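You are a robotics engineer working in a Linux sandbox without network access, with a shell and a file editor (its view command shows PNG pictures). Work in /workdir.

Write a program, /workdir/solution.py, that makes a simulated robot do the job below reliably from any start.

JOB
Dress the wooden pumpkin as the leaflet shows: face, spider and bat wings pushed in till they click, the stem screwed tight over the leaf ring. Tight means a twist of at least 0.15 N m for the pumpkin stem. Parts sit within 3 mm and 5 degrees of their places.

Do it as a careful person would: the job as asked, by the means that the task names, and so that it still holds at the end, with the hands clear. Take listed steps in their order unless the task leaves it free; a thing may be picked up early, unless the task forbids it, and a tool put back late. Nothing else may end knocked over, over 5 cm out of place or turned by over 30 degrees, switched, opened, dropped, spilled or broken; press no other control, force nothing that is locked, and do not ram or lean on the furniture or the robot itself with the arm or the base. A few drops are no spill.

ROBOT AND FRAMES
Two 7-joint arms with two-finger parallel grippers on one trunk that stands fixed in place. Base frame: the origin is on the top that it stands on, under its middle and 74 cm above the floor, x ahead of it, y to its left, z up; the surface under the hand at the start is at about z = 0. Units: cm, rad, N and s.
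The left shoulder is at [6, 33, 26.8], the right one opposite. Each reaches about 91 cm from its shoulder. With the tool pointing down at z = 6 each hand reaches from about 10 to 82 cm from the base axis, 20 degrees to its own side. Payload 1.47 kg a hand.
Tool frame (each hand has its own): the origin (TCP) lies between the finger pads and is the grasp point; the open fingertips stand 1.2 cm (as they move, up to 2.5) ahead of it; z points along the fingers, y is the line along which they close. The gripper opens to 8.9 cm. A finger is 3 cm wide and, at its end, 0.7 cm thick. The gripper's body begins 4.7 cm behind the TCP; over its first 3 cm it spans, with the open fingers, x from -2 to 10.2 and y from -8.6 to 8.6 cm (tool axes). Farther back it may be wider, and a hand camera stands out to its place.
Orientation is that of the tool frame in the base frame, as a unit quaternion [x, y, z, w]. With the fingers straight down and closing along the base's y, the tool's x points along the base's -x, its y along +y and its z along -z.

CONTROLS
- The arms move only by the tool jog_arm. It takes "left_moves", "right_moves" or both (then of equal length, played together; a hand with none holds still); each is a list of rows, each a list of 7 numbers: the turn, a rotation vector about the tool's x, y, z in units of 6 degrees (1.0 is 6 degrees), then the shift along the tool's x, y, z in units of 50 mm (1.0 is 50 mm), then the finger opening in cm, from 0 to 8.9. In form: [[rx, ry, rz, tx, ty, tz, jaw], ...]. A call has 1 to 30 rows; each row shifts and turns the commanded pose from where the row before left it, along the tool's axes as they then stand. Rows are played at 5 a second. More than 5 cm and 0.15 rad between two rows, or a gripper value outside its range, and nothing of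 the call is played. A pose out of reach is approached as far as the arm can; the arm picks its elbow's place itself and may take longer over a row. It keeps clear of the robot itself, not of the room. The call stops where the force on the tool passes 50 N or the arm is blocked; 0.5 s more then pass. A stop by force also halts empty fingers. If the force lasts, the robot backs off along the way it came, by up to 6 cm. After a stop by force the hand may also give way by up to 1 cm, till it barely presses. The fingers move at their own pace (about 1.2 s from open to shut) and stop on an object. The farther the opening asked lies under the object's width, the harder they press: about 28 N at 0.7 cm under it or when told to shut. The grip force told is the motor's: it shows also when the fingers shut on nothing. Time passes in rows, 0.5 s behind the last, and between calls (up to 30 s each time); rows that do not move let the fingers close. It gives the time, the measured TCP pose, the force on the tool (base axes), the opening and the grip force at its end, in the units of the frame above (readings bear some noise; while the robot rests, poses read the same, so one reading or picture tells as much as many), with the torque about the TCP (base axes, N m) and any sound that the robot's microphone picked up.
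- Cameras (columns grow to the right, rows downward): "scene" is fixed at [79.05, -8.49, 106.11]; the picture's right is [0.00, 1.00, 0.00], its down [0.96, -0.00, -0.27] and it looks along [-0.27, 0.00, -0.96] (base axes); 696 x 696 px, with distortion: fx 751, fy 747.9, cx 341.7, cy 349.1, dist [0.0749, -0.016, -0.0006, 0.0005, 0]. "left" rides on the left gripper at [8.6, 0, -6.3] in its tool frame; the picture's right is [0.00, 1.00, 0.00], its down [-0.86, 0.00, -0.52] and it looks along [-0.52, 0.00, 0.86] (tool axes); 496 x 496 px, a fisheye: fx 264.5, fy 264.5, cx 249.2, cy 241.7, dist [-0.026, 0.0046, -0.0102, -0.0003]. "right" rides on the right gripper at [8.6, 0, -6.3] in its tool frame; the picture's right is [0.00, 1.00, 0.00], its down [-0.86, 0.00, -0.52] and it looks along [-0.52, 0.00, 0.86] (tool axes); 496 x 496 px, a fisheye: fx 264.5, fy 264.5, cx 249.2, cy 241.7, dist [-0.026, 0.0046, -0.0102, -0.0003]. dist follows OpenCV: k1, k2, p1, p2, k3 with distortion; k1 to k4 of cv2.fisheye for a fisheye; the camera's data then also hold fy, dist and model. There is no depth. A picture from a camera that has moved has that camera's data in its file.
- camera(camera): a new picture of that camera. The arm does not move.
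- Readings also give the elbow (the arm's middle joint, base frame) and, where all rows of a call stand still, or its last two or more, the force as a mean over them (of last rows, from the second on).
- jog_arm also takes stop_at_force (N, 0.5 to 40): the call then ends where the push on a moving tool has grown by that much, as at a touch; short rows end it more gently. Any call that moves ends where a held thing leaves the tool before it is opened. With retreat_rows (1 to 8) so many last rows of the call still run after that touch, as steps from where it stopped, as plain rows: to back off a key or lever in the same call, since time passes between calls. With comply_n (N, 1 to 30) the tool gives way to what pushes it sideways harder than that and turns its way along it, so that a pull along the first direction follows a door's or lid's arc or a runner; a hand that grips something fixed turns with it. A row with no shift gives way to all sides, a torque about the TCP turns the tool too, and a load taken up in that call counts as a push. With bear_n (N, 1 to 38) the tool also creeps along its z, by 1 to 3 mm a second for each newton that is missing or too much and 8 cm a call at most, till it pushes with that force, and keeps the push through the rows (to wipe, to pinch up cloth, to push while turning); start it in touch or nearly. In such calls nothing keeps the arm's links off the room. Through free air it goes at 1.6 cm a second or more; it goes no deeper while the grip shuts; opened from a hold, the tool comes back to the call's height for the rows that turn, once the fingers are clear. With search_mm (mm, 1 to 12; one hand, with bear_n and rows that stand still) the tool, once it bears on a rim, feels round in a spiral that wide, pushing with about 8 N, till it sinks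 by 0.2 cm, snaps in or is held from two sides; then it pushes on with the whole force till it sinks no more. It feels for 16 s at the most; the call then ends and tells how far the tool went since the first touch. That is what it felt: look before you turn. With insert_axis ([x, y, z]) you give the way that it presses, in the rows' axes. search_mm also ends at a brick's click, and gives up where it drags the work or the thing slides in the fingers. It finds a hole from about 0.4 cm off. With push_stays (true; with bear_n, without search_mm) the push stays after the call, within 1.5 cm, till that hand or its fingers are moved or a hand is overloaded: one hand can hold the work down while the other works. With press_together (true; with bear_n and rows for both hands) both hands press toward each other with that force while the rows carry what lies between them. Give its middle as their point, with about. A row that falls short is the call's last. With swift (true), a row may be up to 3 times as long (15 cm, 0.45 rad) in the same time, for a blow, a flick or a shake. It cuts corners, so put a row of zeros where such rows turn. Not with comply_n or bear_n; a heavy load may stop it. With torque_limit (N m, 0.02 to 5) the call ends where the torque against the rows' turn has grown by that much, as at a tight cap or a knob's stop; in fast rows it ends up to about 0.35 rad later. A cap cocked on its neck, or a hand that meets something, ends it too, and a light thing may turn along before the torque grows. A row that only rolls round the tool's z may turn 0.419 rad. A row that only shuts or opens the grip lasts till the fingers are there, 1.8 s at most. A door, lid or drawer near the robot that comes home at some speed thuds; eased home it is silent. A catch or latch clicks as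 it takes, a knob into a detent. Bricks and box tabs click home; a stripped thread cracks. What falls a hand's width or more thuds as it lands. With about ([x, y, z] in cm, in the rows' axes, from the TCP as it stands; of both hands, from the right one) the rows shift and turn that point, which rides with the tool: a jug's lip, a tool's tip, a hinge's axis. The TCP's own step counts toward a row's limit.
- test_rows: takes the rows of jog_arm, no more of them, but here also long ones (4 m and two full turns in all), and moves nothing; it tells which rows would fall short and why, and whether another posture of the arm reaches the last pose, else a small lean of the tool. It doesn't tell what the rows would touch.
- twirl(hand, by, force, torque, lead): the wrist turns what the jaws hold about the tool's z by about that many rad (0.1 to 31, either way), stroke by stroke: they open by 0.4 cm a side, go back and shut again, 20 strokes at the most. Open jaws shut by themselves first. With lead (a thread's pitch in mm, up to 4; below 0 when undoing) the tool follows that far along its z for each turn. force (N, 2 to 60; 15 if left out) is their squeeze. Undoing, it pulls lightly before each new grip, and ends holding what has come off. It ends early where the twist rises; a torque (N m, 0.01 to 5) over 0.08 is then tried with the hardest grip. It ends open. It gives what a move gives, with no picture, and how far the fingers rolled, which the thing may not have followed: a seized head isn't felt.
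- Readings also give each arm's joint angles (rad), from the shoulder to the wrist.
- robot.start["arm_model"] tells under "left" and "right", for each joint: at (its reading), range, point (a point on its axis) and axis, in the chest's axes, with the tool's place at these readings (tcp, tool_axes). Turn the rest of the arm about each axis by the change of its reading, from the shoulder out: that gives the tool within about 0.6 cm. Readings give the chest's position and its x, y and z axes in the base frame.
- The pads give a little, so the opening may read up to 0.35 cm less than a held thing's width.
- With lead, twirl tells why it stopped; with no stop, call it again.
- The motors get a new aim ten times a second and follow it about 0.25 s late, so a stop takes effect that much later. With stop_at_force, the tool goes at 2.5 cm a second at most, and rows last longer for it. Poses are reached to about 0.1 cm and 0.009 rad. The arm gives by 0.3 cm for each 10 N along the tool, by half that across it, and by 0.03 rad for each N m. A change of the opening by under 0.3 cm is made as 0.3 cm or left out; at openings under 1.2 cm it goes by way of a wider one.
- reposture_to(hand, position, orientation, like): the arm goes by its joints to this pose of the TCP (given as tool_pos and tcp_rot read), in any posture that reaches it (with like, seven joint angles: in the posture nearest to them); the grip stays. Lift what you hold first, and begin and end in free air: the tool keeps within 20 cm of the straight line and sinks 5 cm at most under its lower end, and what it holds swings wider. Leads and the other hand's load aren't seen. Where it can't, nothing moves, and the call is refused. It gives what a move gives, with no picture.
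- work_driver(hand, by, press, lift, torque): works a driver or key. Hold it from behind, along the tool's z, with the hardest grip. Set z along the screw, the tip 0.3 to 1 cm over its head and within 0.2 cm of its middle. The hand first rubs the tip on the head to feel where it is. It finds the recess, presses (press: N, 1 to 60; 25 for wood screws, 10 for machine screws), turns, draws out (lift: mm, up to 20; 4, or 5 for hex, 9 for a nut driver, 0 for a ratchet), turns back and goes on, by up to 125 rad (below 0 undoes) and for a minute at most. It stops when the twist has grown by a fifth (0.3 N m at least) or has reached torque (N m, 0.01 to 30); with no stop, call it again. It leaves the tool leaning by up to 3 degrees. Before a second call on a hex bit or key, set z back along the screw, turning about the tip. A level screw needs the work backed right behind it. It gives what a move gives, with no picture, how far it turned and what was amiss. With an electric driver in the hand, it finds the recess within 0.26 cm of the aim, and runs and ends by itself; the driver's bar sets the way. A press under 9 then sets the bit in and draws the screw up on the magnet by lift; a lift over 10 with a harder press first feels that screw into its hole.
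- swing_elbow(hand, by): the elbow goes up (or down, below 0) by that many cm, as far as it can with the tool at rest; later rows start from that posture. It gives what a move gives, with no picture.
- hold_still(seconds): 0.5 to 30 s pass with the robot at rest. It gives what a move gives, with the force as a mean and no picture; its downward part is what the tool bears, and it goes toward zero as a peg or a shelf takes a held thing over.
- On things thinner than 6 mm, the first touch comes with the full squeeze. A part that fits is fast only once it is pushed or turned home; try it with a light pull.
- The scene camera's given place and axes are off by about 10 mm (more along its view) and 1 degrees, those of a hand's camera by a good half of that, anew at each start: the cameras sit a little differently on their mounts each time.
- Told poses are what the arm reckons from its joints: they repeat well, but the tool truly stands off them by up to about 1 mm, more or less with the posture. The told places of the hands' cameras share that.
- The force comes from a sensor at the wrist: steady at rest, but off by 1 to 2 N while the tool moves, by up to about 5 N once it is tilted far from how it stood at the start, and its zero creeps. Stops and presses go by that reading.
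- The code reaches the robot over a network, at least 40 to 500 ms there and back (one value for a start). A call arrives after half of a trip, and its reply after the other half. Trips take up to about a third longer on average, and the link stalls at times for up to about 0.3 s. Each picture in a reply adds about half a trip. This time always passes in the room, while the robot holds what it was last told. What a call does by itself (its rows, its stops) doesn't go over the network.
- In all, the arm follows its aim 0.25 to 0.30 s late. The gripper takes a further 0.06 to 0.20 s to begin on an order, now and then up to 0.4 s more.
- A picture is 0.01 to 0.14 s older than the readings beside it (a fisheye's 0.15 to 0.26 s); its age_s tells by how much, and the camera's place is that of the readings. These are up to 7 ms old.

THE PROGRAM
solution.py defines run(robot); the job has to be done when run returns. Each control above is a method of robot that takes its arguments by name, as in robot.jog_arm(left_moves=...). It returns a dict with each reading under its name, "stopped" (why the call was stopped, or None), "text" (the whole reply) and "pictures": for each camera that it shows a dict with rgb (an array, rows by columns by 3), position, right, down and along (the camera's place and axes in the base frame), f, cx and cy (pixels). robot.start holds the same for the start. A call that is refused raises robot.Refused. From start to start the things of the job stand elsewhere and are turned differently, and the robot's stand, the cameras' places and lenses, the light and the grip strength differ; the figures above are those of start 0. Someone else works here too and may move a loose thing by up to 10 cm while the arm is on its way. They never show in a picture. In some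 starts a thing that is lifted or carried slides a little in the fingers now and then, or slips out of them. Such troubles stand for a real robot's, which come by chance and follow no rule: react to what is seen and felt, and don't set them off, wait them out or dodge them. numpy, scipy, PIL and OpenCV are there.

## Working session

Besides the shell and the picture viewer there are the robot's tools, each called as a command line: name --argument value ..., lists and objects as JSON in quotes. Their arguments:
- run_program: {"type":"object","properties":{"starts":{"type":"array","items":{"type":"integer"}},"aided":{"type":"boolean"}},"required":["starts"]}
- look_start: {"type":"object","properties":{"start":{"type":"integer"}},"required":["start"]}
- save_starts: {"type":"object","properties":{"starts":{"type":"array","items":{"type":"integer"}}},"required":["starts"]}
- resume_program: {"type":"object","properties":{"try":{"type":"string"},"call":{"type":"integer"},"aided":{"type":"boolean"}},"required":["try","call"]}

Start 0 reads:
clock: 0.0
left_tool_pos: [38.6, 6.35, 31.61]
left_tcp_rot: [0.001, 1.0, 0.0, 0.0]
left_contact_force: [0.0, 0.0, 0.0]
left_moment: [0.0, 0.0, 0.0]
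left_grip_width: 8.87
left_grasp_force: 0.0
left_joint angles: [0.808, -0.199, -0.11, 1.998, -0.023, 1.34, -2.438]
left_elbow: [5.88, 33.91, 56.61]
right_tool_pos: [34.33, -31.02, 39.02]
right_tcp_rot: [-0.001, 1.0, 0.001, 0.001]
right_contact_force: [0.0, 0.0, 0.0]
right_moment: [0.0, 0.0, 0.0]
right_grip_width: 8.87
right_grasp_force: 0.1
right_joint angles: [1.257, -0.918, -0.613, 2.086, -0.494, 1.838, -2.433]
right_elbow: [2.49, -53.61, 48.01]
chest position: [0.01, 0.01, 26.8]
chest axes: [[1.0, 0.0, 0.0], [0.0, 1.0, 0.0], [0.0, 0.0, 1.0]]
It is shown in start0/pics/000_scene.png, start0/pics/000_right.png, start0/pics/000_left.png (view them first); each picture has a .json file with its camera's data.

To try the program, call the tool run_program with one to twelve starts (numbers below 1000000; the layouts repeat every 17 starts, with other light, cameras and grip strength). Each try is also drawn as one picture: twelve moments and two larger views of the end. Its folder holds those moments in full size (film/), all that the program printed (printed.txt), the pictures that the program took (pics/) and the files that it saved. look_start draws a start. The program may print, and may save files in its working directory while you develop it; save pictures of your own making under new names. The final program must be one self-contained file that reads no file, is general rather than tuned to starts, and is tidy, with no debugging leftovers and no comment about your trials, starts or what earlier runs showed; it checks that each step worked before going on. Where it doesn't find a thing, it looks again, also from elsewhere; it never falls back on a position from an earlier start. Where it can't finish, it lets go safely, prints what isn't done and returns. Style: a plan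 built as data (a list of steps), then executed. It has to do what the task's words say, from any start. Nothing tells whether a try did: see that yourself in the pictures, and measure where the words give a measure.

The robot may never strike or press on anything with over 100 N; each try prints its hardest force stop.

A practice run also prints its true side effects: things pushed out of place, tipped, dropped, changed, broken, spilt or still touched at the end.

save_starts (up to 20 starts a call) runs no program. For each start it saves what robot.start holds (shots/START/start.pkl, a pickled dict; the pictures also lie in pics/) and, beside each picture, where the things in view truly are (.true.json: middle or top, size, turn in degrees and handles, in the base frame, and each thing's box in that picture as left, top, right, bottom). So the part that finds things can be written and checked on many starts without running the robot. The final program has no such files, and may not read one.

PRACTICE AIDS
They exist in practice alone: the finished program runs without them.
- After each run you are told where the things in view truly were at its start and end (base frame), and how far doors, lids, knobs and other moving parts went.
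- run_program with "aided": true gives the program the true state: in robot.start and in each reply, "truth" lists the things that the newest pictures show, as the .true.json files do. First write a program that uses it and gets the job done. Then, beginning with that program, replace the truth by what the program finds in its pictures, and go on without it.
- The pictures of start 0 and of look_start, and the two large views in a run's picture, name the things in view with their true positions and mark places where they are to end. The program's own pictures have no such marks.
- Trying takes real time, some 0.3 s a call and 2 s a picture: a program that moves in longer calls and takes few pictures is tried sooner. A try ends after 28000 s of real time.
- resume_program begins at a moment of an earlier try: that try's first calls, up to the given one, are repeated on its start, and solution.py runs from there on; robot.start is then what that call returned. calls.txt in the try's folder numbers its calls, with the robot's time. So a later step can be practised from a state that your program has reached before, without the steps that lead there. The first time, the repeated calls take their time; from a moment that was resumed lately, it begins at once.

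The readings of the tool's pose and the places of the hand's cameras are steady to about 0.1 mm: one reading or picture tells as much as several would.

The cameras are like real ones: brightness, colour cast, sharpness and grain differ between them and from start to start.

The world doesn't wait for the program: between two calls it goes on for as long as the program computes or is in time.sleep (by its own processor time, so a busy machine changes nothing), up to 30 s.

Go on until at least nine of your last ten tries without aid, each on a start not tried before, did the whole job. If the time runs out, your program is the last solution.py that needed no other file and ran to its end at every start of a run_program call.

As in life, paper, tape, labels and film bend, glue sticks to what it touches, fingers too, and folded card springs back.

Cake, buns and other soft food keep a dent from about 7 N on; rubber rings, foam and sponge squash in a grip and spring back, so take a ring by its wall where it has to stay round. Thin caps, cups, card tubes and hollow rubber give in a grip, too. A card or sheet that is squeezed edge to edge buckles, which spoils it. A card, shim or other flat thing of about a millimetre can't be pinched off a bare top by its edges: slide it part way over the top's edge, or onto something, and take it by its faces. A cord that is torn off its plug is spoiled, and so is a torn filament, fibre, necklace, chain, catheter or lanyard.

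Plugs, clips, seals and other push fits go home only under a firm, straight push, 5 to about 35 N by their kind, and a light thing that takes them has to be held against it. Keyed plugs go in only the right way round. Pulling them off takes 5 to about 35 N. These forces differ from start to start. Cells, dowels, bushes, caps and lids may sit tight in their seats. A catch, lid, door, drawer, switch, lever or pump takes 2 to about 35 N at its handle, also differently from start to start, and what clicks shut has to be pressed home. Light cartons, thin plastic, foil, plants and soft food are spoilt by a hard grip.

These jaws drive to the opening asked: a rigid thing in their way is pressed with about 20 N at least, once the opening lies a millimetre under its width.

```bash
cd /workdir && ls -laR . | head -50 && cat start0/pics/*.json; nproc; python3 -c "import cv2, numpy, scipy; print(cv2.__version__, numpy.__version__, scipy.__version__)"
```

```text
.:
total 16
drwxr-xr-x  4 agent agent 4096 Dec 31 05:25 .
drwxr-xr-x 22 root  root  4096 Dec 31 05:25 ..
drwxr-xr-x  2 agent agent 4096 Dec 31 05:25 pics
drwxr-xr-x  3 agent agent 4096 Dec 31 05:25 start0

./pics:
total 8
drwxr-xr-x 2 agent agent 4096 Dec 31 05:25 .
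drwxr-xr-x 4 agent agent 4096 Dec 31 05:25 ..

./start0:
total 12
drwxr-xr-x 3 agent agent 4096 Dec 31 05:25 .
drwxr-xr-x 4 agent agent 4096 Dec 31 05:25 ..
drwxr-xr-x 2 agent agent 4096 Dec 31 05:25 pics

./start0/pics:
total 1320
drwxr-xr-x 2 agent agent   4096 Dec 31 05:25 .
drwxr-xr-x 3 agent agent   4096 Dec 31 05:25 ..
-rw-r--r-- 1 agent agent    265 Jan  1  1970 000_left.json
-rw-r--r-- 1 agent agent 400308 Jan  1  1970 000_left.png
-rw-r--r-- 1 agent agent    270 Jan  1  1970 000_right.json
-rw-r--r-- 1 agent agent 318005 Jan  1  1970 000_right.png
-rw-r--r-- 1 agent agent    268 Jan  1  1970 000_scene.json
-rw-r--r-- 1 agent agent 608794 Jan  1  1970 000_scene.png
{"position": [30.1, 6.37, 37.92], "right": [0.0006, 1.0, 0.0004], "down": [0.8549, -0.0008, 0.5188], "along": [0.5188, -0.0, -0.8549], "f": 264.5, "cx": 249.2, "cy": 241.7, "fy": 264.5, "dist": [-0.026, 0.0046, -0.0102, -0.0003], "model": "fisheye", "age_s": 0.153}{"position": [25.65, -30.96, 45.27], "right": [-0.0021, 1.0, 0.0021], "down": [0.8546, 0.0007, 0.5193], "along": [0.5193, 0.0029, -0.8546], "f": 264.5, "cx": 249.2, "cy": 241.7, "fy": 264.5, "dist": [-0.026, 0.0046, -0.0102, -0.0003], "model": "fisheye", "age_s": 0.232}{"position": [79.05, -8.49, 106.11], "right": [0.0046, 1.0, 0.0], "down": [0.9637, -0.0044, -0.267], "along": [-0.267, 0.0012, -0.9637], "f": 751.0, "cx": 341.7, "cy": 349.1, "fy": 747.9, "dist": [0.0749, -0.016, -0.0006, 0.0005, 0], "model": "radial", "age_s": 0.025}2
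4.12.0 2.3.5 1.16.1
```

View /workdir/start0/pics/000_scene.png

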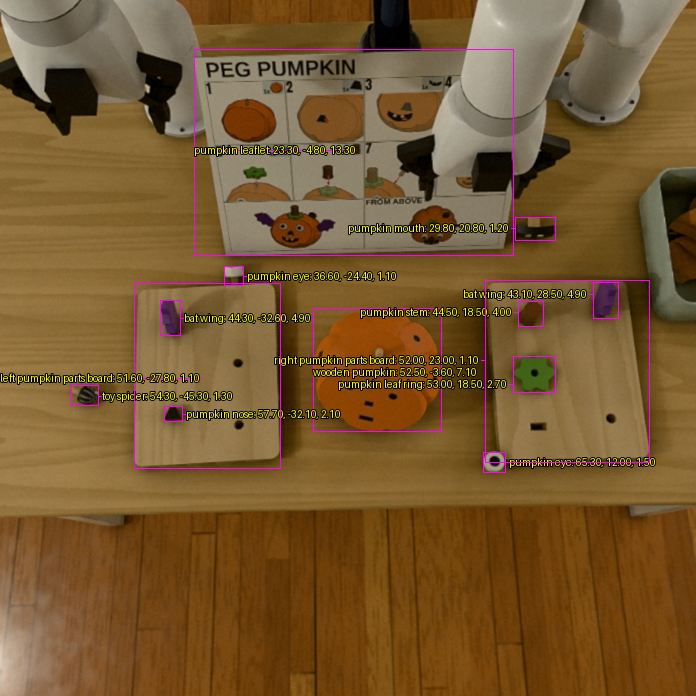

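View /workdir/start0/pics/000_right.png

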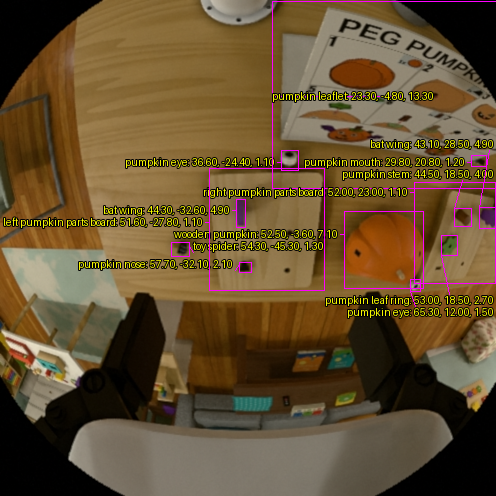

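View /workdir/start0/pics/000_left.png

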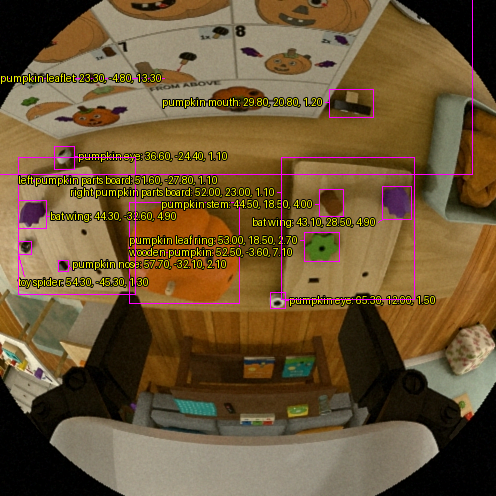

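save_starts --starts '[0,1,2,3,4,5,6,7,8,9,10,11,12,13,14,15,16]'

```text
shots/0: start.pkl, pics/000_scene.true.json, pics/000_right.true.json, pics/000_left.true.json
shots/1: start.pkl, pics/000_scene.true.json, pics/000_right.true.json, pics/000_left.true.json
shots/2: start.pkl, pics/000_scene.true.json, pics/000_right.true.json, pics/000_left.true.json
shots/3: start.pkl, pics/000_scene.true.json, pics/000_right.true.json, pics/000_left.true.json
shots/4: start.pkl, pics/000_scene.true.json, pics/000_right.true.json, pics/000_left.true.json
shots/5: start.pkl, pics/000_scene.true.json, pics/000_right.true.json, pics/000_left.true.json
shots/6: start.pkl, pics/000_scene.true.json, pics/000_right.true.json, pics/000_left.true.json
shots/7: start.pkl, pics/000_scene.true.json, pics/000_right.true.json, pics/000_left.true.json
shots/8: start.pkl, pics/000_scene.true.json, pics/000_right.true.json, pics/000_left.true.json
shots/9: start.pkl, pics/000_scene.true.json, pics/000_right.true.json, pics/000_left.true.json
shots/10: start.pkl, pics/000_scene.true.json, pics/000_right.true.json, pics/000_left.true.json
shots/11: start.pkl, pics/000_scene.true.json, pics/000_right.true.json, pics/000_left.true.json
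shots/12: start.pkl, pics/000_scene.true.json, pics/000_right.true.json, pics/000_left.true.json
shots/13: start.pkl, pics/000_scene.true.json, pics/000_right.true.json, pics/000_left.true.json
shots/14: start.pkl, pics/000_scene.true.json, pics/000_right.true.json, pics/000_left.true.json
shots/15: start.pkl, pics/000_scene.true.json, pics/000_right.true.json, pics/000_left.true.json
shots/16: start.pkl, pics/000_scene.true.json, pics/000_right.true.json, pics/000_left.true.json
```

```bash
cd /workdir && ls -R shots | head -40; cat shots/0/pics/*scene.true.json
```

```text
shots:
0
1
10
11
12
13
14
15
16
2
3
4
5
6
7
8
9

shots/0:
pics
start.pkl

shots/0/pics:
000_left.json
000_left.png
000_left.true.json
000_right.json
000_right.png
000_right.true.json
000_scene.json
000_scene.png
000_scene.true.json

shots/1:
pics
start.pkl

shots/1/pics:
000_left.json
{"time_s": 0.0, "things": [{"name": "wooden pumpkin", "centre": [52.5, -3.6, 7.1], "size": [17.6, 16.6, 14.2], "yaw": 76.0, "tilt": 0, "foot_top_z": [0.0, 14.2], "box": [313, 308, 441, 431]}, {"name": "pumpkin leaf ring", "centre": [53.0, 18.5, 2.7], "size": [5.5, 5.5, 0.9], "yaw": 90.0, "tilt": 0, "foot_top_z": [2.2, 3.1], "box": [513, 356, 555, 392]}, {"name": "pumpkin nose", "centre": [57.7, -32.1, 2.1], "size": [2.4, 1.8, 3.0], "yaw": 92.0, "tilt": 0, "foot_top_z": [0.6, 3.6], "box": [164, 406, 182, 421]}, {"name": "pumpkin mouth", "centre": [29.8, 20.8, 1.2], "size": [5.6, 2.4, 3.0], "yaw": 87.0, "tilt": 90, "foot_top_z": [0.0, 2.4], "box": [515, 217, 555, 240]}, {"name": "pumpkin eye", "centre": [36.6, -24.4, 1.1], "size": [2.7, 2.7, 3.0], "yaw": 163.0, "tilt": 63, "foot_top_z": [-1.0, 3.1], "box": [224, 266, 243, 285]}, {"name": "pumpkin eye", "centre": [65.3, 12.0, 1.5], "size": [2.7, 2.7, 3.0], "yaw": 118.0,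 "tilt": 0, "foot_top_z": [0.0, 3.0], "box": [483, 452, 505, 472]}, {"name": "pumpkin stem", "centre": [44.5, 18.5, 4.0], "size": [2.9, 2.9, 3.6], "yaw": 90.0, "tilt": 0, "foot_top_z": [2.2, 5.8], "box": [518, 301, 543, 326]}, {"name": "toy spider", "centre": [54.3, -45.3, 1.3], "size": [2.6, 2.6, 3.5], "yaw": 65.0, "tilt": 90, "foot_top_z": [0.0, 2.6], "box": [71, 385, 98, 405]}, {"name": "bat wing", "centre": [44.3, -32.6, 4.9], "size": [1.2, 4.8, 8.6], "yaw": 92.0, "tilt": 0, "foot_top_z": [0.6, 9.2], "box": [160, 300, 180, 335]}, {"name": "bat wing", "centre": [43.1, 28.5, 4.9], "size": [1.2, 4.8, 8.6], "yaw": 90.0, "tilt": 0, "foot_top_z": [0.6, 9.2], "box": [593, 282, 618, 318]}, {"name": "pumpkin leaflet", "centre": [23.3, -4.8, 13.3], "size": [42.0, 19.3, 26.5], "yaw": 90.0, "tilt": 0, "foot_top_z": [0.0, 26.5], "box": [194, 49, 513, 255]}, {"name": "right pumpkin parts board", "centre": [52.0, 23.0, 1.1], "size": [20.0, 26.0, 2.2], "yaw": 90.0, "tilt": 0, "foot_top_z": [0.0, 2.2], "box": [485, 280, 649, 462]}, {"name": "left pumpkin parts board", "centre": [51.6, -27.8, 1.1], "size": [20.0, 26.0, 2.2], "yaw": 92.0, "tilt": 0, "foot_top_z": [0.0, 2.2], "box": [134, 283, 280, 468]}]}
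```

```bash
cd /workdir && python3 -c "
import json
for s in range(17):
    th={}
    print('---',s)
    seen=set()
    for c in ['scene','left','right']:
        for t in json.load(open(f'shots/{s}/pics/000_{c}.true.json'))['things']:
            k=(t['name'],tuple(t.get('centre',t.get('top',[]))))
            if k in seen: continue
            seen.add(k)
            print('  ',c[0],t['name'],t.get('centre'),t['size'],t['yaw'],t['tilt'],t['foot_top_z'], {k:v for k,v in t.items() if k not in ('name','centre','size','yaw','tilt','foot_top_z','box')})
"
python3 -c "
import pickle
d=pickle.load(open('/workdir/shots/0/start.pkl','rb'))
for k,v in d.items():
    if k!='pictures': print(k,':',v)
for c,p in d['pictures'].items(): print(c,{k:(v if k!='rgb' else v.shape) for k,v in p.items()})
"
```

```text
--- 0
   s wooden pumpkin [52.5, -3.6, 7.1] [17.6, 16.6, 14.2] 76.0 0 [0.0, 14.2] {}
   s pumpkin leaf ring [53.0, 18.5, 2.7] [5.5, 5.5, 0.9] 90.0 0 [2.2, 3.1] {}
   s pumpkin nose [57.7, -32.1, 2.1] [2.4, 1.8, 3.0] 92.0 0 [0.6, 3.6] {}
   s pumpkin mouth [29.8, 20.8, 1.2] [5.6, 2.4, 3.0] 87.0 90 [0.0, 2.4] {}
   s pumpkin eye [36.6, -24.4, 1.1] [2.7, 2.7, 3.0] 163.0 63 [-1.0, 3.1] {}
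   s pumpkin eye [65.3, 12.0, 1.5] [2.7, 2.7, 3.0] 118.0 0 [0.0, 3.0] {}
   s pumpkin stem [44.5, 18.5, 4.0] [2.9, 2.9, 3.6] 90.0 0 [2.2, 5.8] {}
   s toy spider [54.3, -45.3, 1.3] [2.6, 2.6, 3.5] 65.0 90 [0.0, 2.6] {}
   s bat wing [44.3, -32.6, 4.9] [1.2, 4.8, 8.6] 92.0 0 [0.6, 9.2] {}
   s bat wing [43.1, 28.5, 4.9] [1.2, 4.8, 8.6] 90.0 0 [0.6, 9.2] {}
   s pumpkin leaflet [23.3, -4.8, 13.3] [42.0, 19.3, 26.5] 90.0 0 [0.0, 26.5] {}
   s right pumpkin parts board [52.0, 23.0, 1.1] [20.0, 26.0, 2.2] 90.0 0 [0.0, 2.2] {}
   s left pumpkin parts board [51.6, -27.8, 1.1] [20.0, 26.0, 2.2] 92.0 0 [0.0, 2.2] {}
--- 1
   s wooden pumpkin [48.6, -0.7, 7.1] [17.6, 16.6, 14.2] 98.0 0 [0.0, 14.2] {}
   s pumpkin leaf ring [53.0, 23.5, 2.7] [5.5, 5.5, 0.9] 90.0 0 [2.2, 3.1] {}
   s pumpkin nose [67.2, -23.6, 0.9] [2.4, 1.8, 3.0] -122.0 90 [0.0, 1.8] {}
   s pumpkin mouth [65.8, 38.9, 1.2] [5.6, 2.4, 3.0] -176.0 90 [0.0, 2.4] {}
   s pumpkin eye [60.6, -33.5, 1.1] [2.7, 2.7, 3.0] 22.0 64 [-1.3, 3.4] {}
   s pumpkin eye [47.2, 16.3, 1.1] [2.7, 2.7, 3.0] -134.0 64 [-1.2, 3.4] {}
   s pumpkin stem [44.5, 23.5, 4.0] [2.9, 2.9, 3.6] 90.0 0 [2.2, 5.8] {}
   s toy spider [42.7, -34.0, 1.3] [2.6, 2.6, 3.5] 52.0 90 [0.0, 2.6] {}
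   s bat wing [44.6, -26.5, 4.9] [1.2, 4.8, 8.6] 90.0 0 [0.6, 9.2] {}
   s bat wing [43.1, 33.5, 4.9] [1.2, 4.8, 8.6] 90.0 0 [0.6, 9.2] {}
   s pumpkin leaflet [24.4, -3.5, 13.3] [42.0, 19.3, 26.5] 90.0 0 [0.0, 26.5] {}
   s left pumpkin parts board [52.0, -22.0, 1.1] [20.0, 26.0, 2.2] 90.0 0 [0.0, 2.2] {}
   s right pumpkin parts board [52.0, 28.0, 1.1] [20.0, 26.0, 2.2] 90.0 0 [0.0, 2.2] {}
--- 2
   s wooden pumpkin [57.4, 7.3, 7.1] [17.6, 16.6, 14.2] 110.0 0 [0.0, 14.2] {}
   s pumpkin leaf ring [53.0, 28.5, 2.7] [5.5, 5.5, 0.9] 90.0 0 [2.2, 3.1] {}
   s pumpkin nose [58.0, -21.5, 2.1] [2.4, 1.8, 3.0] 90.0 0 [0.6, 3.6] {}
   s pumpkin mouth [60.5, 28.5, 2.1] [5.6, 2.4, 3.0] 90.0 0 [0.6, 3.6] {}
   s pumpkin eye [60.0, -12.5, 2.1] [2.7, 2.7, 3.0] 90.0 0 [0.6, 3.6] {}
   s pumpkin eye [32.0, 30.4, 1.5] [2.7, 2.7, 3.0] 26.0 180 [0.0, 3.0] {}
   s pumpkin stem [44.5, 28.5, 4.0] [2.9, 2.9, 3.6] 90.0 0 [2.2, 5.8] {}
   s toy spider [67.7, -10.4, 1.3] [2.6, 2.6, 3.5] 103.0 90 [0.0, 2.6] {}
   s bat wing [44.6, -21.5, 4.9] [1.2, 4.8, 8.6] 90.0 0 [0.6, 9.2] {}
   s bat wing [43.1, 38.5, 4.9] [1.2, 4.8, 8.6] 90.0 0 [0.6, 9.2] {}
   s pumpkin leaflet [23.3, 0.7, 13.3] [42.0, 19.3, 26.5] 83.0 0 [0.0, 26.5] {}
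   s right pumpkin parts board [52.0, 33.0, 1.1] [20.0, 26.0, 2.2] 90.0 0 [0.0, 2.2] {}
   s left pumpkin parts board [52.0, -17.0, 1.1] [20.0, 26.0, 2.2] 90.0 0 [0.0, 2.2] {}
--- 3
   s wooden pumpkin [53.9, 1.4, 7.1] [17.6, 16.6, 14.2] -172.0 0 [0.0, 14.2] {}
   s pumpkin leaf ring [53.0, 18.5, 2.7] [5.5, 5.5, 0.9] 90.0 0 [2.2, 3.1] {}
   s pumpkin nose [66.5, -32.0, 0.9] [2.4, 1.8, 3.0] -13.0 90 [0.0, 1.8] {}
   s pumpkin mouth [60.5, 18.5, 2.1] [5.6, 2.4, 3.0] 90.0 0 [0.6, 3.6] {}
   s pumpkin eye [57.2, -15.6, 1.5] [2.7, 2.7, 3.0] 116.0 180 [0.0, 3.0] {}
   s pumpkin eye [49.1, 39.3, 1.5] [2.7, 2.7, 3.0] 135.0 180 [0.0, 3.0] {}
   s pumpkin stem [44.5, 18.5, 4.0] [2.9, 2.9, 3.6] 90.0 0 [2.2, 5.8] {}
   s toy spider [59.0, -27.1, 2.4] [2.6, 2.6, 3.5] 102.0 0 [0.6, 4.1] {}
   s bat wing [43.9, -36.3, 4.9] [1.2, 4.8, 8.6] 91.0 0 [0.6, 9.2] {}
   s bat wing [43.1, 28.5, 4.9] [1.2, 4.8, 8.6] 90.0 0 [0.6, 9.2] {}
   s left pumpkin parts board [51.2, -31.7, 1.1] [20.0, 26.0, 2.2] 91.0 0 [0.0, 2.2] {}
   s pumpkin leaflet [22.6, 3.9, 13.3] [42.0, 19.3, 26.5] 85.0 0 [0.0, 26.5] {}
--- 4
   s wooden pumpkin [46.8, 10.3, 7.1] [17.6, 16.6, 14.2] -93.0 0 [0.0, 14.2] {}
   s pumpkin leaf ring [53.7, 29.7, 2.7] [5.5, 5.5, 0.9] 93.0 0 [2.2, 3.1] {}
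   s pumpkin nose [66.5, -28.6, 0.9] [2.4, 1.8, 3.0] -17.0 90 [0.0, 1.8] {}
   s pumpkin mouth [61.2, 30.1, 2.1] [5.6, 2.4, 3.0] 93.0 0 [0.6, 3.6] {}
   s pumpkin eye [64.0, -6.1, 1.5] [2.7, 2.7, 3.0] -115.0 0 [0.0, 3.0] {}
   s pumpkin eye [33.8, 28.0, 1.5] [2.7, 2.7, 3.0] -172.0 180 [0.0, 3.0] {}
   s pumpkin stem [45.3, 29.2, 4.0] [2.9, 2.9, 3.6] 93.0 0 [2.2, 5.8] {}
   s toy spider [53.2, -4.4, 1.3] [2.6, 2.6, 3.5] -50.0 90 [0.0, 2.6] {}
   s bat wing [44.2, -24.4, 4.9] [1.2, 4.8, 8.6] 91.0 0 [0.6, 9.2] {}
   s bat wing [43.3, 39.1, 4.9] [1.2, 4.8, 8.6] 93.0 0 [0.6, 9.2] {}
   s pumpkin leaflet [23.3, 1.7, 13.3] [42.0, 19.3, 26.5] 83.0 0 [0.0, 26.5] {}
   s left pumpkin parts board [51.5, -19.8, 1.1] [20.0, 26.0, 2.2] 91.0 0 [0.0, 2.2] {}
   s right pumpkin parts board [52.5, 34.1, 1.1] [20.0, 26.0, 2.2] 93.0 0 [0.0, 2.2] {}
--- 5
   s wooden pumpkin [55.5, 6.4, 7.1] [17.6, 16.6, 14.2] 43.0 0 [0.0, 14.2] {}
   s pumpkin leaf ring [50.9, 26.0, 2.7] [5.5, 5.5, 0.9] 88.0 0 [2.2, 3.1] {}
   s pumpkin nose [37.9, -6.8, 0.9] [2.4, 1.8, 3.0] 145.0 90 [0.0, 1.8] {}
   s pumpkin mouth [58.4, 25.8, 2.1] [5.6, 2.4, 3.0] 88.0 0 [0.6, 3.6] {}
   s pumpkin eye [62.2, -29.5, 1.4] [2.7, 2.7, 3.0] -7.0 94 [-0.6, 3.4] {}
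   s pumpkin eye [57.7, 35.9, 2.1] [2.7, 2.7, 3.0] 88.0 0 [0.6, 3.6] {}
   s pumpkin stem [42.4, 26.3, 4.0] [2.9, 2.9, 3.6] 88.0 0 [2.2, 5.8] {}
   s toy spider [51.0, -12.5, 2.4] [2.6, 2.6, 3.5] 90.0 0 [0.6, 4.1] {}
   s bat wing [44.6, -21.5, 4.9] [1.2, 4.8, 8.6] 90.0 0 [0.6, 9.2] {}
   s bat wing [41.3, 36.3, 4.9] [1.2, 4.8, 8.6] 88.0 0 [0.6, 9.2] {}
   s right pumpkin parts board [50.1, 30.6, 1.1] [20.0, 26.0, 2.2] 88.0 0 [0.0, 2.2] {}
   s left pumpkin parts board [52.0, -17.0, 1.1] [20.0, 26.0, 2.2] 90.0 0 [0.0, 2.2] {}
   s pumpkin leaflet [20.9, -0.2, 13.3] [42.0, 19.3, 26.5] 80.0 0 [0.0, 26.5] {}
--- 6
   s wooden pumpkin [56.5, -3.5, 7.1] [17.6, 16.6, 14.2] 164.0 0 [0.0, 14.2] {}
   s pumpkin leaf ring [53.4, 16.9, 2.7] [5.5, 5.5, 0.9] 101.0 0 [2.2, 3.1] {}
   s pumpkin nose [58.0, -31.5, 2.1] [2.4, 1.8, 3.0] 90.0 0 [0.6, 3.6] {}
   s pumpkin mouth [58.7, 37.9, 1.5] [5.6, 2.4, 3.0] -180.0 180 [0.0, 3.0] {}
   s pumpkin eye [60.0, -22.5, 2.1] [2.7, 2.7, 3.0] 90.0 0 [0.6, 3.6] {}
   s pumpkin eye [52.0, 34.5, 1.4] [2.7, 2.7, 3.0] 8.0 94 [-0.3, 3.0] {}
   s pumpkin stem [45.1, 15.3, 4.0] [2.9, 2.9, 3.6] 101.0 0 [2.2, 5.8] {}
   s toy spider [44.0, -8.5, 1.3] [2.6, 2.6, 3.5] -176.0 90 [-0.6, 3.1] {}
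   s bat wing [44.6, -31.5, 4.9] [1.2, 4.8, 8.6] 90.0 0 [0.6, 9.2] {}
   s bat wing [41.9, 24.9, 4.9] [1.2, 4.8, 8.6] 101.0 0 [0.6, 9.2] {}
   s pumpkin leaflet [23.1, -8.4, 13.3] [42.0, 19.3, 26.5] 88.0 0 [0.0, 26.5] {}
   s left pumpkin parts board [52.0, -27.0, 1.1] [20.0, 26.0, 2.2] 90.0 0 [0.0, 2.2] {}
--- 7
   s wooden pumpkin [49.2, -4.2, 7.1] [17.6, 16.6, 14.2] -80.0 0 [0.0, 14.2] {}
   s pumpkin leaf ring [55.3, 16.4, 2.7] [5.5, 5.5, 0.9] 104.0 0 [2.2, 3.1] {}
   s pumpkin nose [57.7, -32.5, 2.1] [2.4, 1.8, 3.0] 85.0 0 [0.6, 3.6] {}
   s pumpkin mouth [62.5, 18.2, 2.1] [5.6, 2.4, 3.0] 104.0 0 [0.6, 3.6] {}
   s pumpkin eye [68.9, -11.1, 1.1] [2.7, 2.7, 3.0] 8.0 63 [-1.1, 3.3] {}
   s pumpkin eye [68.9, 34.0, 1.5] [2.7, 2.7, 3.0] 136.0 180 [0.0, 3.0] {}
   s pumpkin stem [47.0, 14.3, 4.0] [2.9, 2.9, 3.6] 104.0 0 [2.2, 5.8] {}
   s toy spider [37.1, -28.3, 1.3] [2.6, 2.6, 3.5] 99.0 90 [-0.2, 2.8] {}
   s bat wing [44.3, -31.4, 4.9] [1.2, 4.8, 8.6] 85.0 0 [0.6, 9.2] {}
   s bat wing [43.2, 23.7, 4.9] [1.2, 4.8, 8.6] 104.0 0 [0.6, 9.2] {}
   s pumpkin leaflet [24.1, -3.2, 13.3] [42.0, 19.3, 26.5] 91.0 0 [0.0, 26.5] {}
   s left pumpkin parts board [52.1, -27.5, 1.1] [20.0, 26.0, 2.2] 85.0 0 [0.0, 2.2] {}
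   s right pumpkin parts board [53.2, 20.5, 1.1] [20.0, 26.0, 2.2] 104.0 0 [0.0, 2.2] {}
--- 8
   s wooden pumpkin [45.7, 0.1, 7.1] [17.6, 16.6, 14.2] 0.0 0 [0.0, 14.2] {}
   s pumpkin leaf ring [53.0, 18.5, 2.7] [5.5, 5.5, 0.9] 90.0 0 [2.2, 3.1] {}
   s pumpkin nose [56.2, -13.7, 0.9] [2.4, 1.8, 3.0] -148.0 90 [0.0, 1.8] {}
   s pumpkin mouth [48.3, 36.3, 1.0] [5.6, 2.4, 3.0] -2.0 60 [-0.8, 2.8] {}
   s pumpkin eye [68.5, -20.6, 1.4] [2.7, 2.7, 3.0] -92.0 94 [-0.3, 3.0] {}
   s pumpkin eye [64.3, 34.0, 1.5] [2.7, 2.7, 3.0] 4.0 0 [0.0, 3.0] {}
   s pumpkin stem [44.5, 18.5, 4.0] [2.9, 2.9, 3.6] 90.0 0 [2.2, 5.8] {}
   s toy spider [37.2, -32.3, 1.3] [2.6, 2.6, 3.5] -109.0 90 [0.0, 2.6] {}
   s bat wing [44.6, -31.5, 4.9] [1.2, 4.8, 8.6] 90.0 0 [0.6, 9.2] {}
   s bat wing [43.1, 28.5, 4.9] [1.2, 4.8, 8.6] 90.0 0 [0.6, 9.2] {}
   s pumpkin leaflet [21.8, 0.5, 13.3] [42.0, 19.3, 26.5] 93.0 0 [0.0, 26.5] {}
   s left pumpkin parts board [52.0, -27.0, 1.1] [20.0, 26.0, 2.2] 90.0 0 [0.0, 2.2] {}
   s right pumpkin parts board [52.0, 23.0, 1.1] [20.0, 26.0, 2.2] 90.0 0 [0.0, 2.2] {}
--- 9
   s wooden pumpkin [57.0, -2.6, 7.1] [17.6, 16.6, 14.2] 6.0 0 [0.0, 14.2] {}
   s pumpkin leaf ring [53.3, 20.0, 2.7] [5.5, 5.5, 0.9] 91.0 0 [2.2, 3.1] {}
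   s pumpkin nose [61.6, -38.9, 0.9] [2.4, 1.8, 3.0] 22.0 90 [0.0, 1.8] {}
   s pumpkin mouth [60.8, 20.2, 2.1] [5.6, 2.4, 3.0] 91.0 0 [0.6, 3.6] {}
   s pumpkin eye [47.7, -42.4, 1.5] [2.7, 2.7, 3.0] 162.0 180 [0.0, 3.0] {}
   s pumpkin eye [48.1, 9.0, 1.5] [2.7, 2.7, 3.0] -133.0 180 [0.0, 3.0] {}
   s pumpkin stem [44.8, 19.8, 4.0] [2.9, 2.9, 3.6] 91.0 0 [2.2, 5.8] {}
   s toy spider [37.4, -23.1, 1.3] [2.6, 2.6, 3.5] -140.0 90 [0.0, 2.6] {}
   s bat wing [44.9, -30.3, 4.9] [1.2, 4.8, 8.6] 89.0 0 [0.6, 9.2] {}
   s bat wing [43.2, 29.8, 4.9] [1.2, 4.8, 8.6] 91.0 0 [0.6, 9.2] {}
   s pumpkin leaflet [21.6, 3.2, 13.3] [42.0, 19.3, 26.5] 77.0 0 [0.0, 26.5] {}
   s left pumpkin parts board [52.4, -25.9, 1.1] [20.0, 26.0, 2.2] 89.0 0 [0.0, 2.2] {}
--- 10
   s wooden pumpkin [55.2, 7.7, 7.1] [17.6, 16.6, 14.2] -112.0 0 [0.0, 14.2] {}
   s pumpkin leaf ring [53.0, 28.5, 2.7] [5.5, 5.5, 0.9] 90.0 0 [2.2, 3.1] {}
   s pumpkin nose [67.2, -20.0, 0.9] [2.4, 1.8, 3.0] -118.0 90 [0.0, 1.8] {}
   s pumpkin mouth [66.9, 41.5, 1.2] [5.6, 2.4, 3.0] -78.0 90 [-0.3, 2.6] {}
   s pumpkin eye [57.6, -5.3, 1.5] [2.7, 2.7, 3.0] 32.0 180 [0.0, 3.0] {}
   s pumpkin eye [47.9, 49.0, 1.5] [2.7, 2.7, 3.0] 93.0 180 [0.0, 3.0] {}
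   s pumpkin stem [44.5, 28.5, 4.0] [2.9, 2.9, 3.6] 90.0 0 [2.2, 5.8] {}
   s toy spider [49.4, -5.6, 1.3] [2.6, 2.6, 3.5] -2.0 90 [0.0, 2.6] {}
   s bat wing [44.3, -26.4, 4.9] [1.2, 4.8, 8.6] 91.0 0 [0.6, 9.2] {}
   s bat wing [43.1, 38.5, 4.9] [1.2, 4.8, 8.6] 90.0 0 [0.6, 9.2] {}
   s pumpkin leaflet [22.8, 2.5, 13.3] [42.0, 19.3, 26.5] 79.0 0 [0.0, 26.5] {}
   s right pumpkin parts board [52.0, 33.0, 1.1] [20.0, 26.0, 2.2] 90.0 0 [0.0, 2.2] {}
   s left pumpkin parts board [51.6, -21.8, 1.1] [20.0, 26.0, 2.2] 91.0 0 [0.0, 2.2] {}
--- 11
   s wooden pumpkin [48.1, 3.0, 7.1] [17.6, 16.6, 14.2] 30.0 0 [0.0, 14.2] {}
   s pumpkin leaf ring [47.2, 25.1, 2.7] [5.5, 5.5, 0.9] 87.0 0 [2.2, 3.1] {}
   s pumpkin nose [53.6, -10.4, 0.9] [2.4, 1.8, 3.0] 99.0 90 [0.0, 1.8] {}
   s pumpkin mouth [54.7, 24.8, 2.1] [5.6, 2.4, 3.0] 87.0 0 [0.6, 3.6] {}
   s pumpkin eye [34.8, -6.5, 1.5] [2.7, 2.7, 3.0] 167.0 180 [0.0, 3.0] {}
   s pumpkin eye [61.5, 35.7, 1.1] [2.7, 2.7, 3.0] 98.0 63 [-1.0, 3.1] {}
   s pumpkin stem [38.7, 25.5, 4.0] [2.9, 2.9, 3.6] 87.0 0 [2.2, 5.8] {}
   s toy spider [32.0, -28.6, 1.3] [2.6, 2.6, 3.5] 26.0 90 [0.0, 2.6] {}
   s bat wing [39.6, -26.5, 4.9] [1.2, 4.8, 8.6] 90.0 0 [0.6, 9.2] {}
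   s bat wing [37.8, 35.5, 4.9] [1.2, 4.8, 8.6] 88.0 0 [0.6, 9.2] {}
   s pumpkin leaflet [19.4, -2.7, 13.3] [42.0, 19.3, 26.5] 88.0 0 [0.0, 26.5] {}
   s left pumpkin parts board [47.0, -22.0, 1.1] [20.0, 26.0, 2.2] 90.0 0 [0.0, 2.2] {}
   s right pumpkin parts board [46.4, 29.6, 1.1] [20.0, 26.0, 2.2] 88.0 0 [0.0, 2.2] {}
--- 12
   s wooden pumpkin [49.0, 3.0, 7.1] [17.6, 16.6, 14.2] 90.0 0 [0.0, 14.2] {}
   s pumpkin leaf ring [53.0, 23.5, 2.7] [5.5, 5.5, 0.9] 90.0 0 [2.2, 3.1] {}
   s pumpkin nose [62.3, -33.7, 0.9] [2.4, 1.8, 3.0] 17.0 90 [0.0, 1.8] {}
   s pumpkin mouth [43.9, 40.1, 1.2] [5.6, 2.4, 3.0] 20.0 90 [-0.3, 2.6] {}
   s pumpkin eye [59.9, -10.5, 1.5] [2.7, 2.7, 3.0] 36.0 0 [0.0, 3.0] {}
   s pumpkin eye [65.4, 38.9, 1.5] [2.7, 2.7, 3.0] -135.0 0 [0.0, 3.0] {}
   s pumpkin stem [44.5, 23.5, 4.0] [2.9, 2.9, 3.6] 90.0 0 [2.2, 5.8] {}
   s toy spider [37.2, -13.8, 1.3] [2.6, 2.6, 3.5] 72.0 90 [0.0, 2.6] {}
   s bat wing [44.6, -26.5, 4.9] [1.2, 4.8, 8.6] 90.0 0 [0.6, 9.2] {}
   s bat wing [43.1, 33.5, 4.9] [1.2, 4.8, 8.6] 90.0 0 [0.6, 9.2] {}
   s left pumpkin parts board [52.0, -22.0, 1.1] [20.0, 26.0, 2.2] 90.0 0 [0.0, 2.2] {}
   s pumpkin leaflet [21.2, -6.1, 13.3] [42.0, 19.3, 26.5] 88.0 0 [0.0, 26.5] {}
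   s right pumpkin parts board [52.0, 28.0, 1.1] [20.0, 26.0, 2.2] 90.0 0 [0.0, 2.2] {}
--- 13
   s wooden pumpkin [49.8, -0.2, 7.1] [17.6, 16.6, 14.2] -61.0 0 [0.0, 14.2] {}
   s pumpkin leaf ring [53.0, 18.5, 2.7] [5.5, 5.5, 0.9] 90.0 0 [2.2, 3.1] {}
   s pumpkin nose [58.0, -31.5, 2.1] [2.4, 1.8, 3.0] 90.0 0 [0.6, 3.6] {}
   s pumpkin mouth [60.5, 18.5, 2.1] [5.6, 2.4, 3.0] 90.0 0 [0.6, 3.6] {}
   s pumpkin eye [46.4, -42.7, 1.5] [2.7, 2.7, 3.0] -16.0 180 [0.0, 3.0] {}
   s pumpkin eye [33.7, 33.1, 1.1] [2.7, 2.7, 3.0] -97.0 63 [-1.1, 3.2] {}
   s pumpkin stem [44.5, 18.5, 4.0] [2.9, 2.9, 3.6] 90.0 0 [2.2, 5.8] {}
   s toy spider [54.0, -15.3, 1.3] [2.6, 2.6, 3.5] 58.0 90 [0.0, 2.6] {}
   s bat wing [44.6, -31.5, 4.9] [1.2, 4.8, 8.6] 90.0 0 [0.6, 9.2] {}
   s bat wing [43.1, 28.5, 4.9] [1.2, 4.8, 8.6] 90.0 0 [0.6, 9.2] {}
   s pumpkin leaflet [20.2, -7.4, 13.3] [42.0, 19.3, 26.5] 91.0 0 [0.0, 26.5] {}
   s left pumpkin parts board [52.0, -27.0, 1.1] [20.0, 26.0, 2.2] 90.0 0 [0.0, 2.2] {}
--- 14
   s wooden pumpkin [52.7, 8.9, 7.1] [17.6, 16.6, 14.2] 118.0 0 [0.0, 14.2] {}
   s pumpkin leaf ring [50.9, 29.7, 2.7] [5.5, 5.5, 0.9] 88.0 0 [2.2, 3.1] {}
   s pumpkin nose [48.5, -29.2, 0.9] [2.4, 1.8, 3.0] 113.0 90 [0.0, 1.8] {}
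   s pumpkin mouth [58.4, 29.4, 2.1] [5.6, 2.4, 3.0] 88.0 0 [0.6, 3.6] {}
   s pumpkin eye [65.7, -26.9, 1.5] [2.7, 2.7, 3.0] -83.0 0 [0.0, 3.0] {}
   s pumpkin eye [70.0, 30.7, 1.5] [2.7, 2.7, 3.0] -23.0 180 [0.0, 3.0] {}
   s pumpkin stem [42.4, 30.0, 4.0] [2.9, 2.9, 3.6] 88.0 0 [2.2, 5.8] {}
   s toy spider [50.8, -11.1, 2.4] [2.6, 2.6, 3.5] 91.0 0 [0.6, 4.1] {}
   s bat wing [44.7, -20.3, 4.9] [1.2, 4.8, 8.6] 91.0 0 [0.6, 9.2] {}
   s bat wing [41.4, 40.0, 4.9] [1.2, 4.8, 8.6] 88.0 0 [0.6, 9.2] {}
   s pumpkin leaflet [23.6, -4.0, 13.3] [42.0, 19.3, 26.5] 96.0 0 [0.0, 26.5] {}
   s left pumpkin parts board [52.0, -15.6, 1.1] [20.0, 26.0, 2.2] 91.0 0 [0.0, 2.2] {}
   s right pumpkin parts board [50.1, 34.2, 1.1] [20.0, 26.0, 2.2] 88.0 0 [0.0, 2.2] {}
--- 15
   s wooden pumpkin [56.2, 9.2, 7.1] [17.6, 16.6, 14.2] 7.0 0 [0.0, 14.2] {}
   s pumpkin leaf ring [52.5, 27.4, 2.7] [5.5, 5.5, 0.9] 90.0 0 [2.2, 3.1] {}
   s pumpkin nose [60.5, -29.8, 0.9] [2.4, 1.8, 3.0] 80.0 90 [0.0, 1.8] {}
   s pumpkin mouth [71.0, 28.6, 1.5] [5.6, 2.4, 3.0] -80.0 180 [0.0, 3.0] {}
   s pumpkin eye [36.4, -8.0, 1.5] [2.7, 2.7, 3.0] -30.0 180 [0.0, 3.0] {}
   s pumpkin eye [50.9, 47.4, 1.5] [2.7, 2.7, 3.0] 72.0 180 [0.0, 3.0] {}
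   s pumpkin stem [44.0, 27.3, 4.0] [2.9, 2.9, 3.6] 90.0 0 [2.2, 5.8] {}
   s toy spider [52.4, -9.9, 2.4] [2.6, 2.6, 3.5] 92.0 0 [0.6, 4.1] {}
   s bat wing [46.3, -19.1, 4.9] [1.2, 4.8, 8.6] 92.0 0 [0.6, 9.2] {}
   s bat wing [42.5, 37.3, 4.9] [1.2, 4.8, 8.6] 90.0 0 [0.6, 9.2] {}
   s pumpkin leaflet [25.5, 4.4, 13.3] [42.0, 19.3, 26.5] 88.0 0 [0.0, 26.5] {}
   s left pumpkin parts board [53.6, -14.4, 1.1] [20.0, 26.0, 2.2] 92.0 0 [0.0, 2.2] {}
--- 16
   s wooden pumpkin [54.5, 10.2, 7.1] [17.6, 16.6, 14.2] 179.0 0 [0.0, 14.2] {}
   s pumpkin leaf ring [54.4, 29.1, 2.7] [5.5, 5.5, 0.9] 95.0 0 [2.2, 3.1] {}
   s pumpkin nose [56.5, -29.3, 0.9] [2.4, 1.8, 3.0] 112.0 90 [0.0, 1.8] {}
   s pumpkin mouth [61.9, 29.8, 2.1] [5.6, 2.4, 3.0] 95.0 0 [0.6, 3.6] {}
   s pumpkin eye [55.6, -1.2, 1.5] [2.7, 2.7, 3.0] 13.0 180 [0.0, 3.0] {}
   s pumpkin eye [64.3, 18.8, 1.5] [2.7, 2.7, 3.0] -75.0 180 [0.0, 3.0] {}
   s pumpkin stem [45.9, 28.4, 4.0] [2.9, 2.9, 3.6] 95.0 0 [2.2, 5.8] {}
   s toy spider [37.6, -19.9, 1.3] [2.6, 2.6, 3.5] -108.0 90 [0.0, 2.6] {}
   s bat wing [44.6, -21.5, 4.9] [1.2, 4.8, 8.6] 90.0 0 [0.6, 9.2] {}
   s bat wing [43.7, 38.2, 4.9] [1.2, 4.8, 8.6] 95.0 0 [0.6, 9.2] {}
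   s pumpkin leaflet [22.6, 2.3, 13.3] [42.0, 19.3, 26.5] 91.0 0 [0.0, 26.5] {}
   s left pumpkin parts board [52.0, -17.0, 1.1] [20.0, 26.0, 2.2] 90.0 0 [0.0, 2.2] {}
stopped : None
text : clock: 0.0
left_tool_pos: [38.6, 6.35, 31.61]
left_tcp_rot: [0.001, 1.0, 0.0, 0.0]
left_contact_force: [0.0, 0.0, 0.0]
left_moment: [0.0, 0.0, 0.0]
left_grip_width: 8.87
left_grasp_force: 0.0
left_joint angles: [0.808, -0.199, -0.11, 1.998, -0.023, 1.34, -2.438]
left_elbow: [5.88, 33.91, 56.61]
right_tool_pos: [34.33, -31.02, 39.02]
right_tcp_rot: [-0.001, 1.0, 0.001, 0.001]
right_contact_force: [0.0, 0.0, 0.0]
right_moment: [0.0, 0.0, 0.0]
right_grip_width: 8.87
right_grasp_force: 0.1
right_joint angles: [1.257, -0.918, -0.613, 2.086, -0.494, 1.838, -2.433]
right_elbow: [2.49, -53.61, 48.01]
chest position: [0.01, 0.01, 26.8]
chest axes: [[1.0, 0.0, 0.0], [0.0, 1.0, 0.0], [0.0, 0.0, 1.0]]
clock : 0.0
left_tool_pos : [38.6, 6.35, 31.61]
left_tcp_rot : [0.001, 1.0, 0.0, 0.0]
left_contact_force : [0.0, 0.0, 0.0]
left_moment : [0.0, 0.0, 0.0]
left_grip_width : 8.87
left_grasp_force : 0.0
left_joint angles : [0.808, -0.199, -0.11, 1.998, -0.023, 1.34, -2.438]
left_elbow : [5.88, 33.91, 56.61]
right_tool_pos : [34.33, -31.02, 39.02]
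right_tcp_rot : [-0.001, 1.0, 0.001, 0.001]
right_contact_force : [0.0, 0.0, 0.0]
right_moment : [0.0, 0.0, 0.0]
right_grip_width : 8.87
right_grasp_force : 0.1
right_joint angles : [1.257, -0.918, -0.613, 2.086, -0.494, 1.838, -2.433]
right_elbow : [2.49, -53.61, 48.01]
chest position : [0.01, 0.01, 26.8]
chest axes : [[1.0, 0.0, 0.0], [0.0, 1.0, 0.0], [0.0, 0.0, 1.0]]
arm_model : {'left': {'at': [0.80756, -0.19897, -0.11013, 1.99875, -0.02251, 1.34024, -2.43805], 'range': [[-3.05433, 3.05433], [-2.02458, 2.05949], [-3.05433, 3.05433], [-0.05236, 3.15905], [-3.05433, 3.05433], [-1.65806, 3.10669], [-3.05433, 3.05433]], 'point': [[6.0, 33.0, 0.0], [6.0, 33.0, 0.0], [2.0, 37.19, 28.73], [5.95, 33.89, 29.76], [32.81, 11.27, 29.49], [32.81, 11.27, 29.49], [38.61, 6.35, 19.79]], 'axis': [[0.0, 0.0, -1.0], [0.7226, 0.6912, 0.0], [0.1367, -0.1429, -0.9803], [0.6438, 0.7649, -0.0217], [-0.7417, 0.6307, 0.2281], [0.6478, 0.7618, 0.0003], [-0.0006, 0.0001, 1.0]], 'slides': [False, False, False, False, False, False, False], 'tcp': [38.61, 6.35, 4.81], 'tool_axes': [[-1.0, 0.0011, -0.0006], [0.0011, 1.0, -0.0001], [0.0006, -0.0001, -1.0]]}, 'right': {'at': [1.25594, -0.91787, -0.61261, 2.08654, -0.49375, 1.83783, -2.43264], 'range': [[-3.05433, 3.05433], [-2.02458, 2.05949], [-3.05433, 3.05433], [-0.05236, 3.15905], [-3.05433, 3.05433], [-1.65806, 3.10669], [-3.05433, 3.05433]], 'point': [[6.0, -33.0, 0.0], [6.0, -33.0, 0.0], [-1.21, -55.13, 17.8], [2.47, -53.58, 21.21], [28.52, -36.02, 36.9], [28.52, -36.02, 36.9], [34.3, -31.05, 27.21]], 'axis': [[0.0, 0.0, 1.0], [-0.9508, 0.3097, 0.0], [-0.246, -0.7553, 0.6075], [-0.6697, 0.5855, 0.4568], [0.7309, 0.6286, 0.2657], [-0.6521, 0.7582, -0.0001], [0.0015, 0.0012, -1.0]], 'slides': [False, False, False, False, False, False, False], 'tcp':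 [34.32, -31.03, 12.23], 'tool_axes': [[-1.0, -0.0013, -0.0015], [-0.0013, 1.0, 0.0012], [0.0015, 0.0012, -1.0]]}}
scene {'position': array([ 79.05,  -8.49, 106.11]), 'right': array([0.0046, 1.    , 0.    ]), 'down': array([ 0.9637, -0.0044, -0.267 ]), 'along': array([-0.267 ,  0.0012, -0.9637]), 'f': 751.0, 'cx': 341.7, 'cy': 349.1, 'fy': 747.9, 'dist': array([ 0.0749, -0.016 , -0.0006,  0.0005,  0.    ]), 'model': 'radial', 'age_s': 0.025, 'rgb': (696, 696, 3)}
right {'position': array([ 25.65, -30.96,  45.27]), 'right': array([-0.0021,  1.    ,  0.0021]), 'down': array([8.546e-01, 7.000e-04, 5.193e-01]), 'along': array([ 0.5193,  0.0029, -0.8546]), 'f': 264.5, 'cx': 249.2, 'cy': 241.7, 'fy': 264.5, 'dist': array([-0.026 ,  0.0046, -0.0102, -0.0003]), 'model': 'fisheye', 'age_s': 0.232, 'rgb': (496, 496, 3)}
left {'position': array([30.1 ,  6.37, 37.92]), 'right': array([6.e-04, 1.e+00, 4.e-04]), 'down': array([ 8.549e-01, -8.000e-04,  5.188e-01]), 'along': array([ 0.5188, -0.    , -0.8549]), 'f': 264.5, 'cx': 249.2, 'cy': 241.7, 'fy': 264.5, 'dist': array([-0.026 ,  0.0046, -0.0102, -0.0003]), 'model': 'fisheye', 'age_s': 0.153, 'rgb': (496, 496, 3)}
```

```bash
cd /workdir && mkdir -p v && python3 -c "
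from PIL import Image
for k in range(3):
    M=Image.new('RGB',(696*3,560*2))
    for i in range(6):
        s=k*6+i
        if s>16: break
        M.paste(Image.open(f'shots/{s}/pics/000_scene.png').crop((0,0,696,560)),((i%3)*696,(i//3)*560))
    M.save(f'v/m{k}.png')
"
```

```text
(no output)
```

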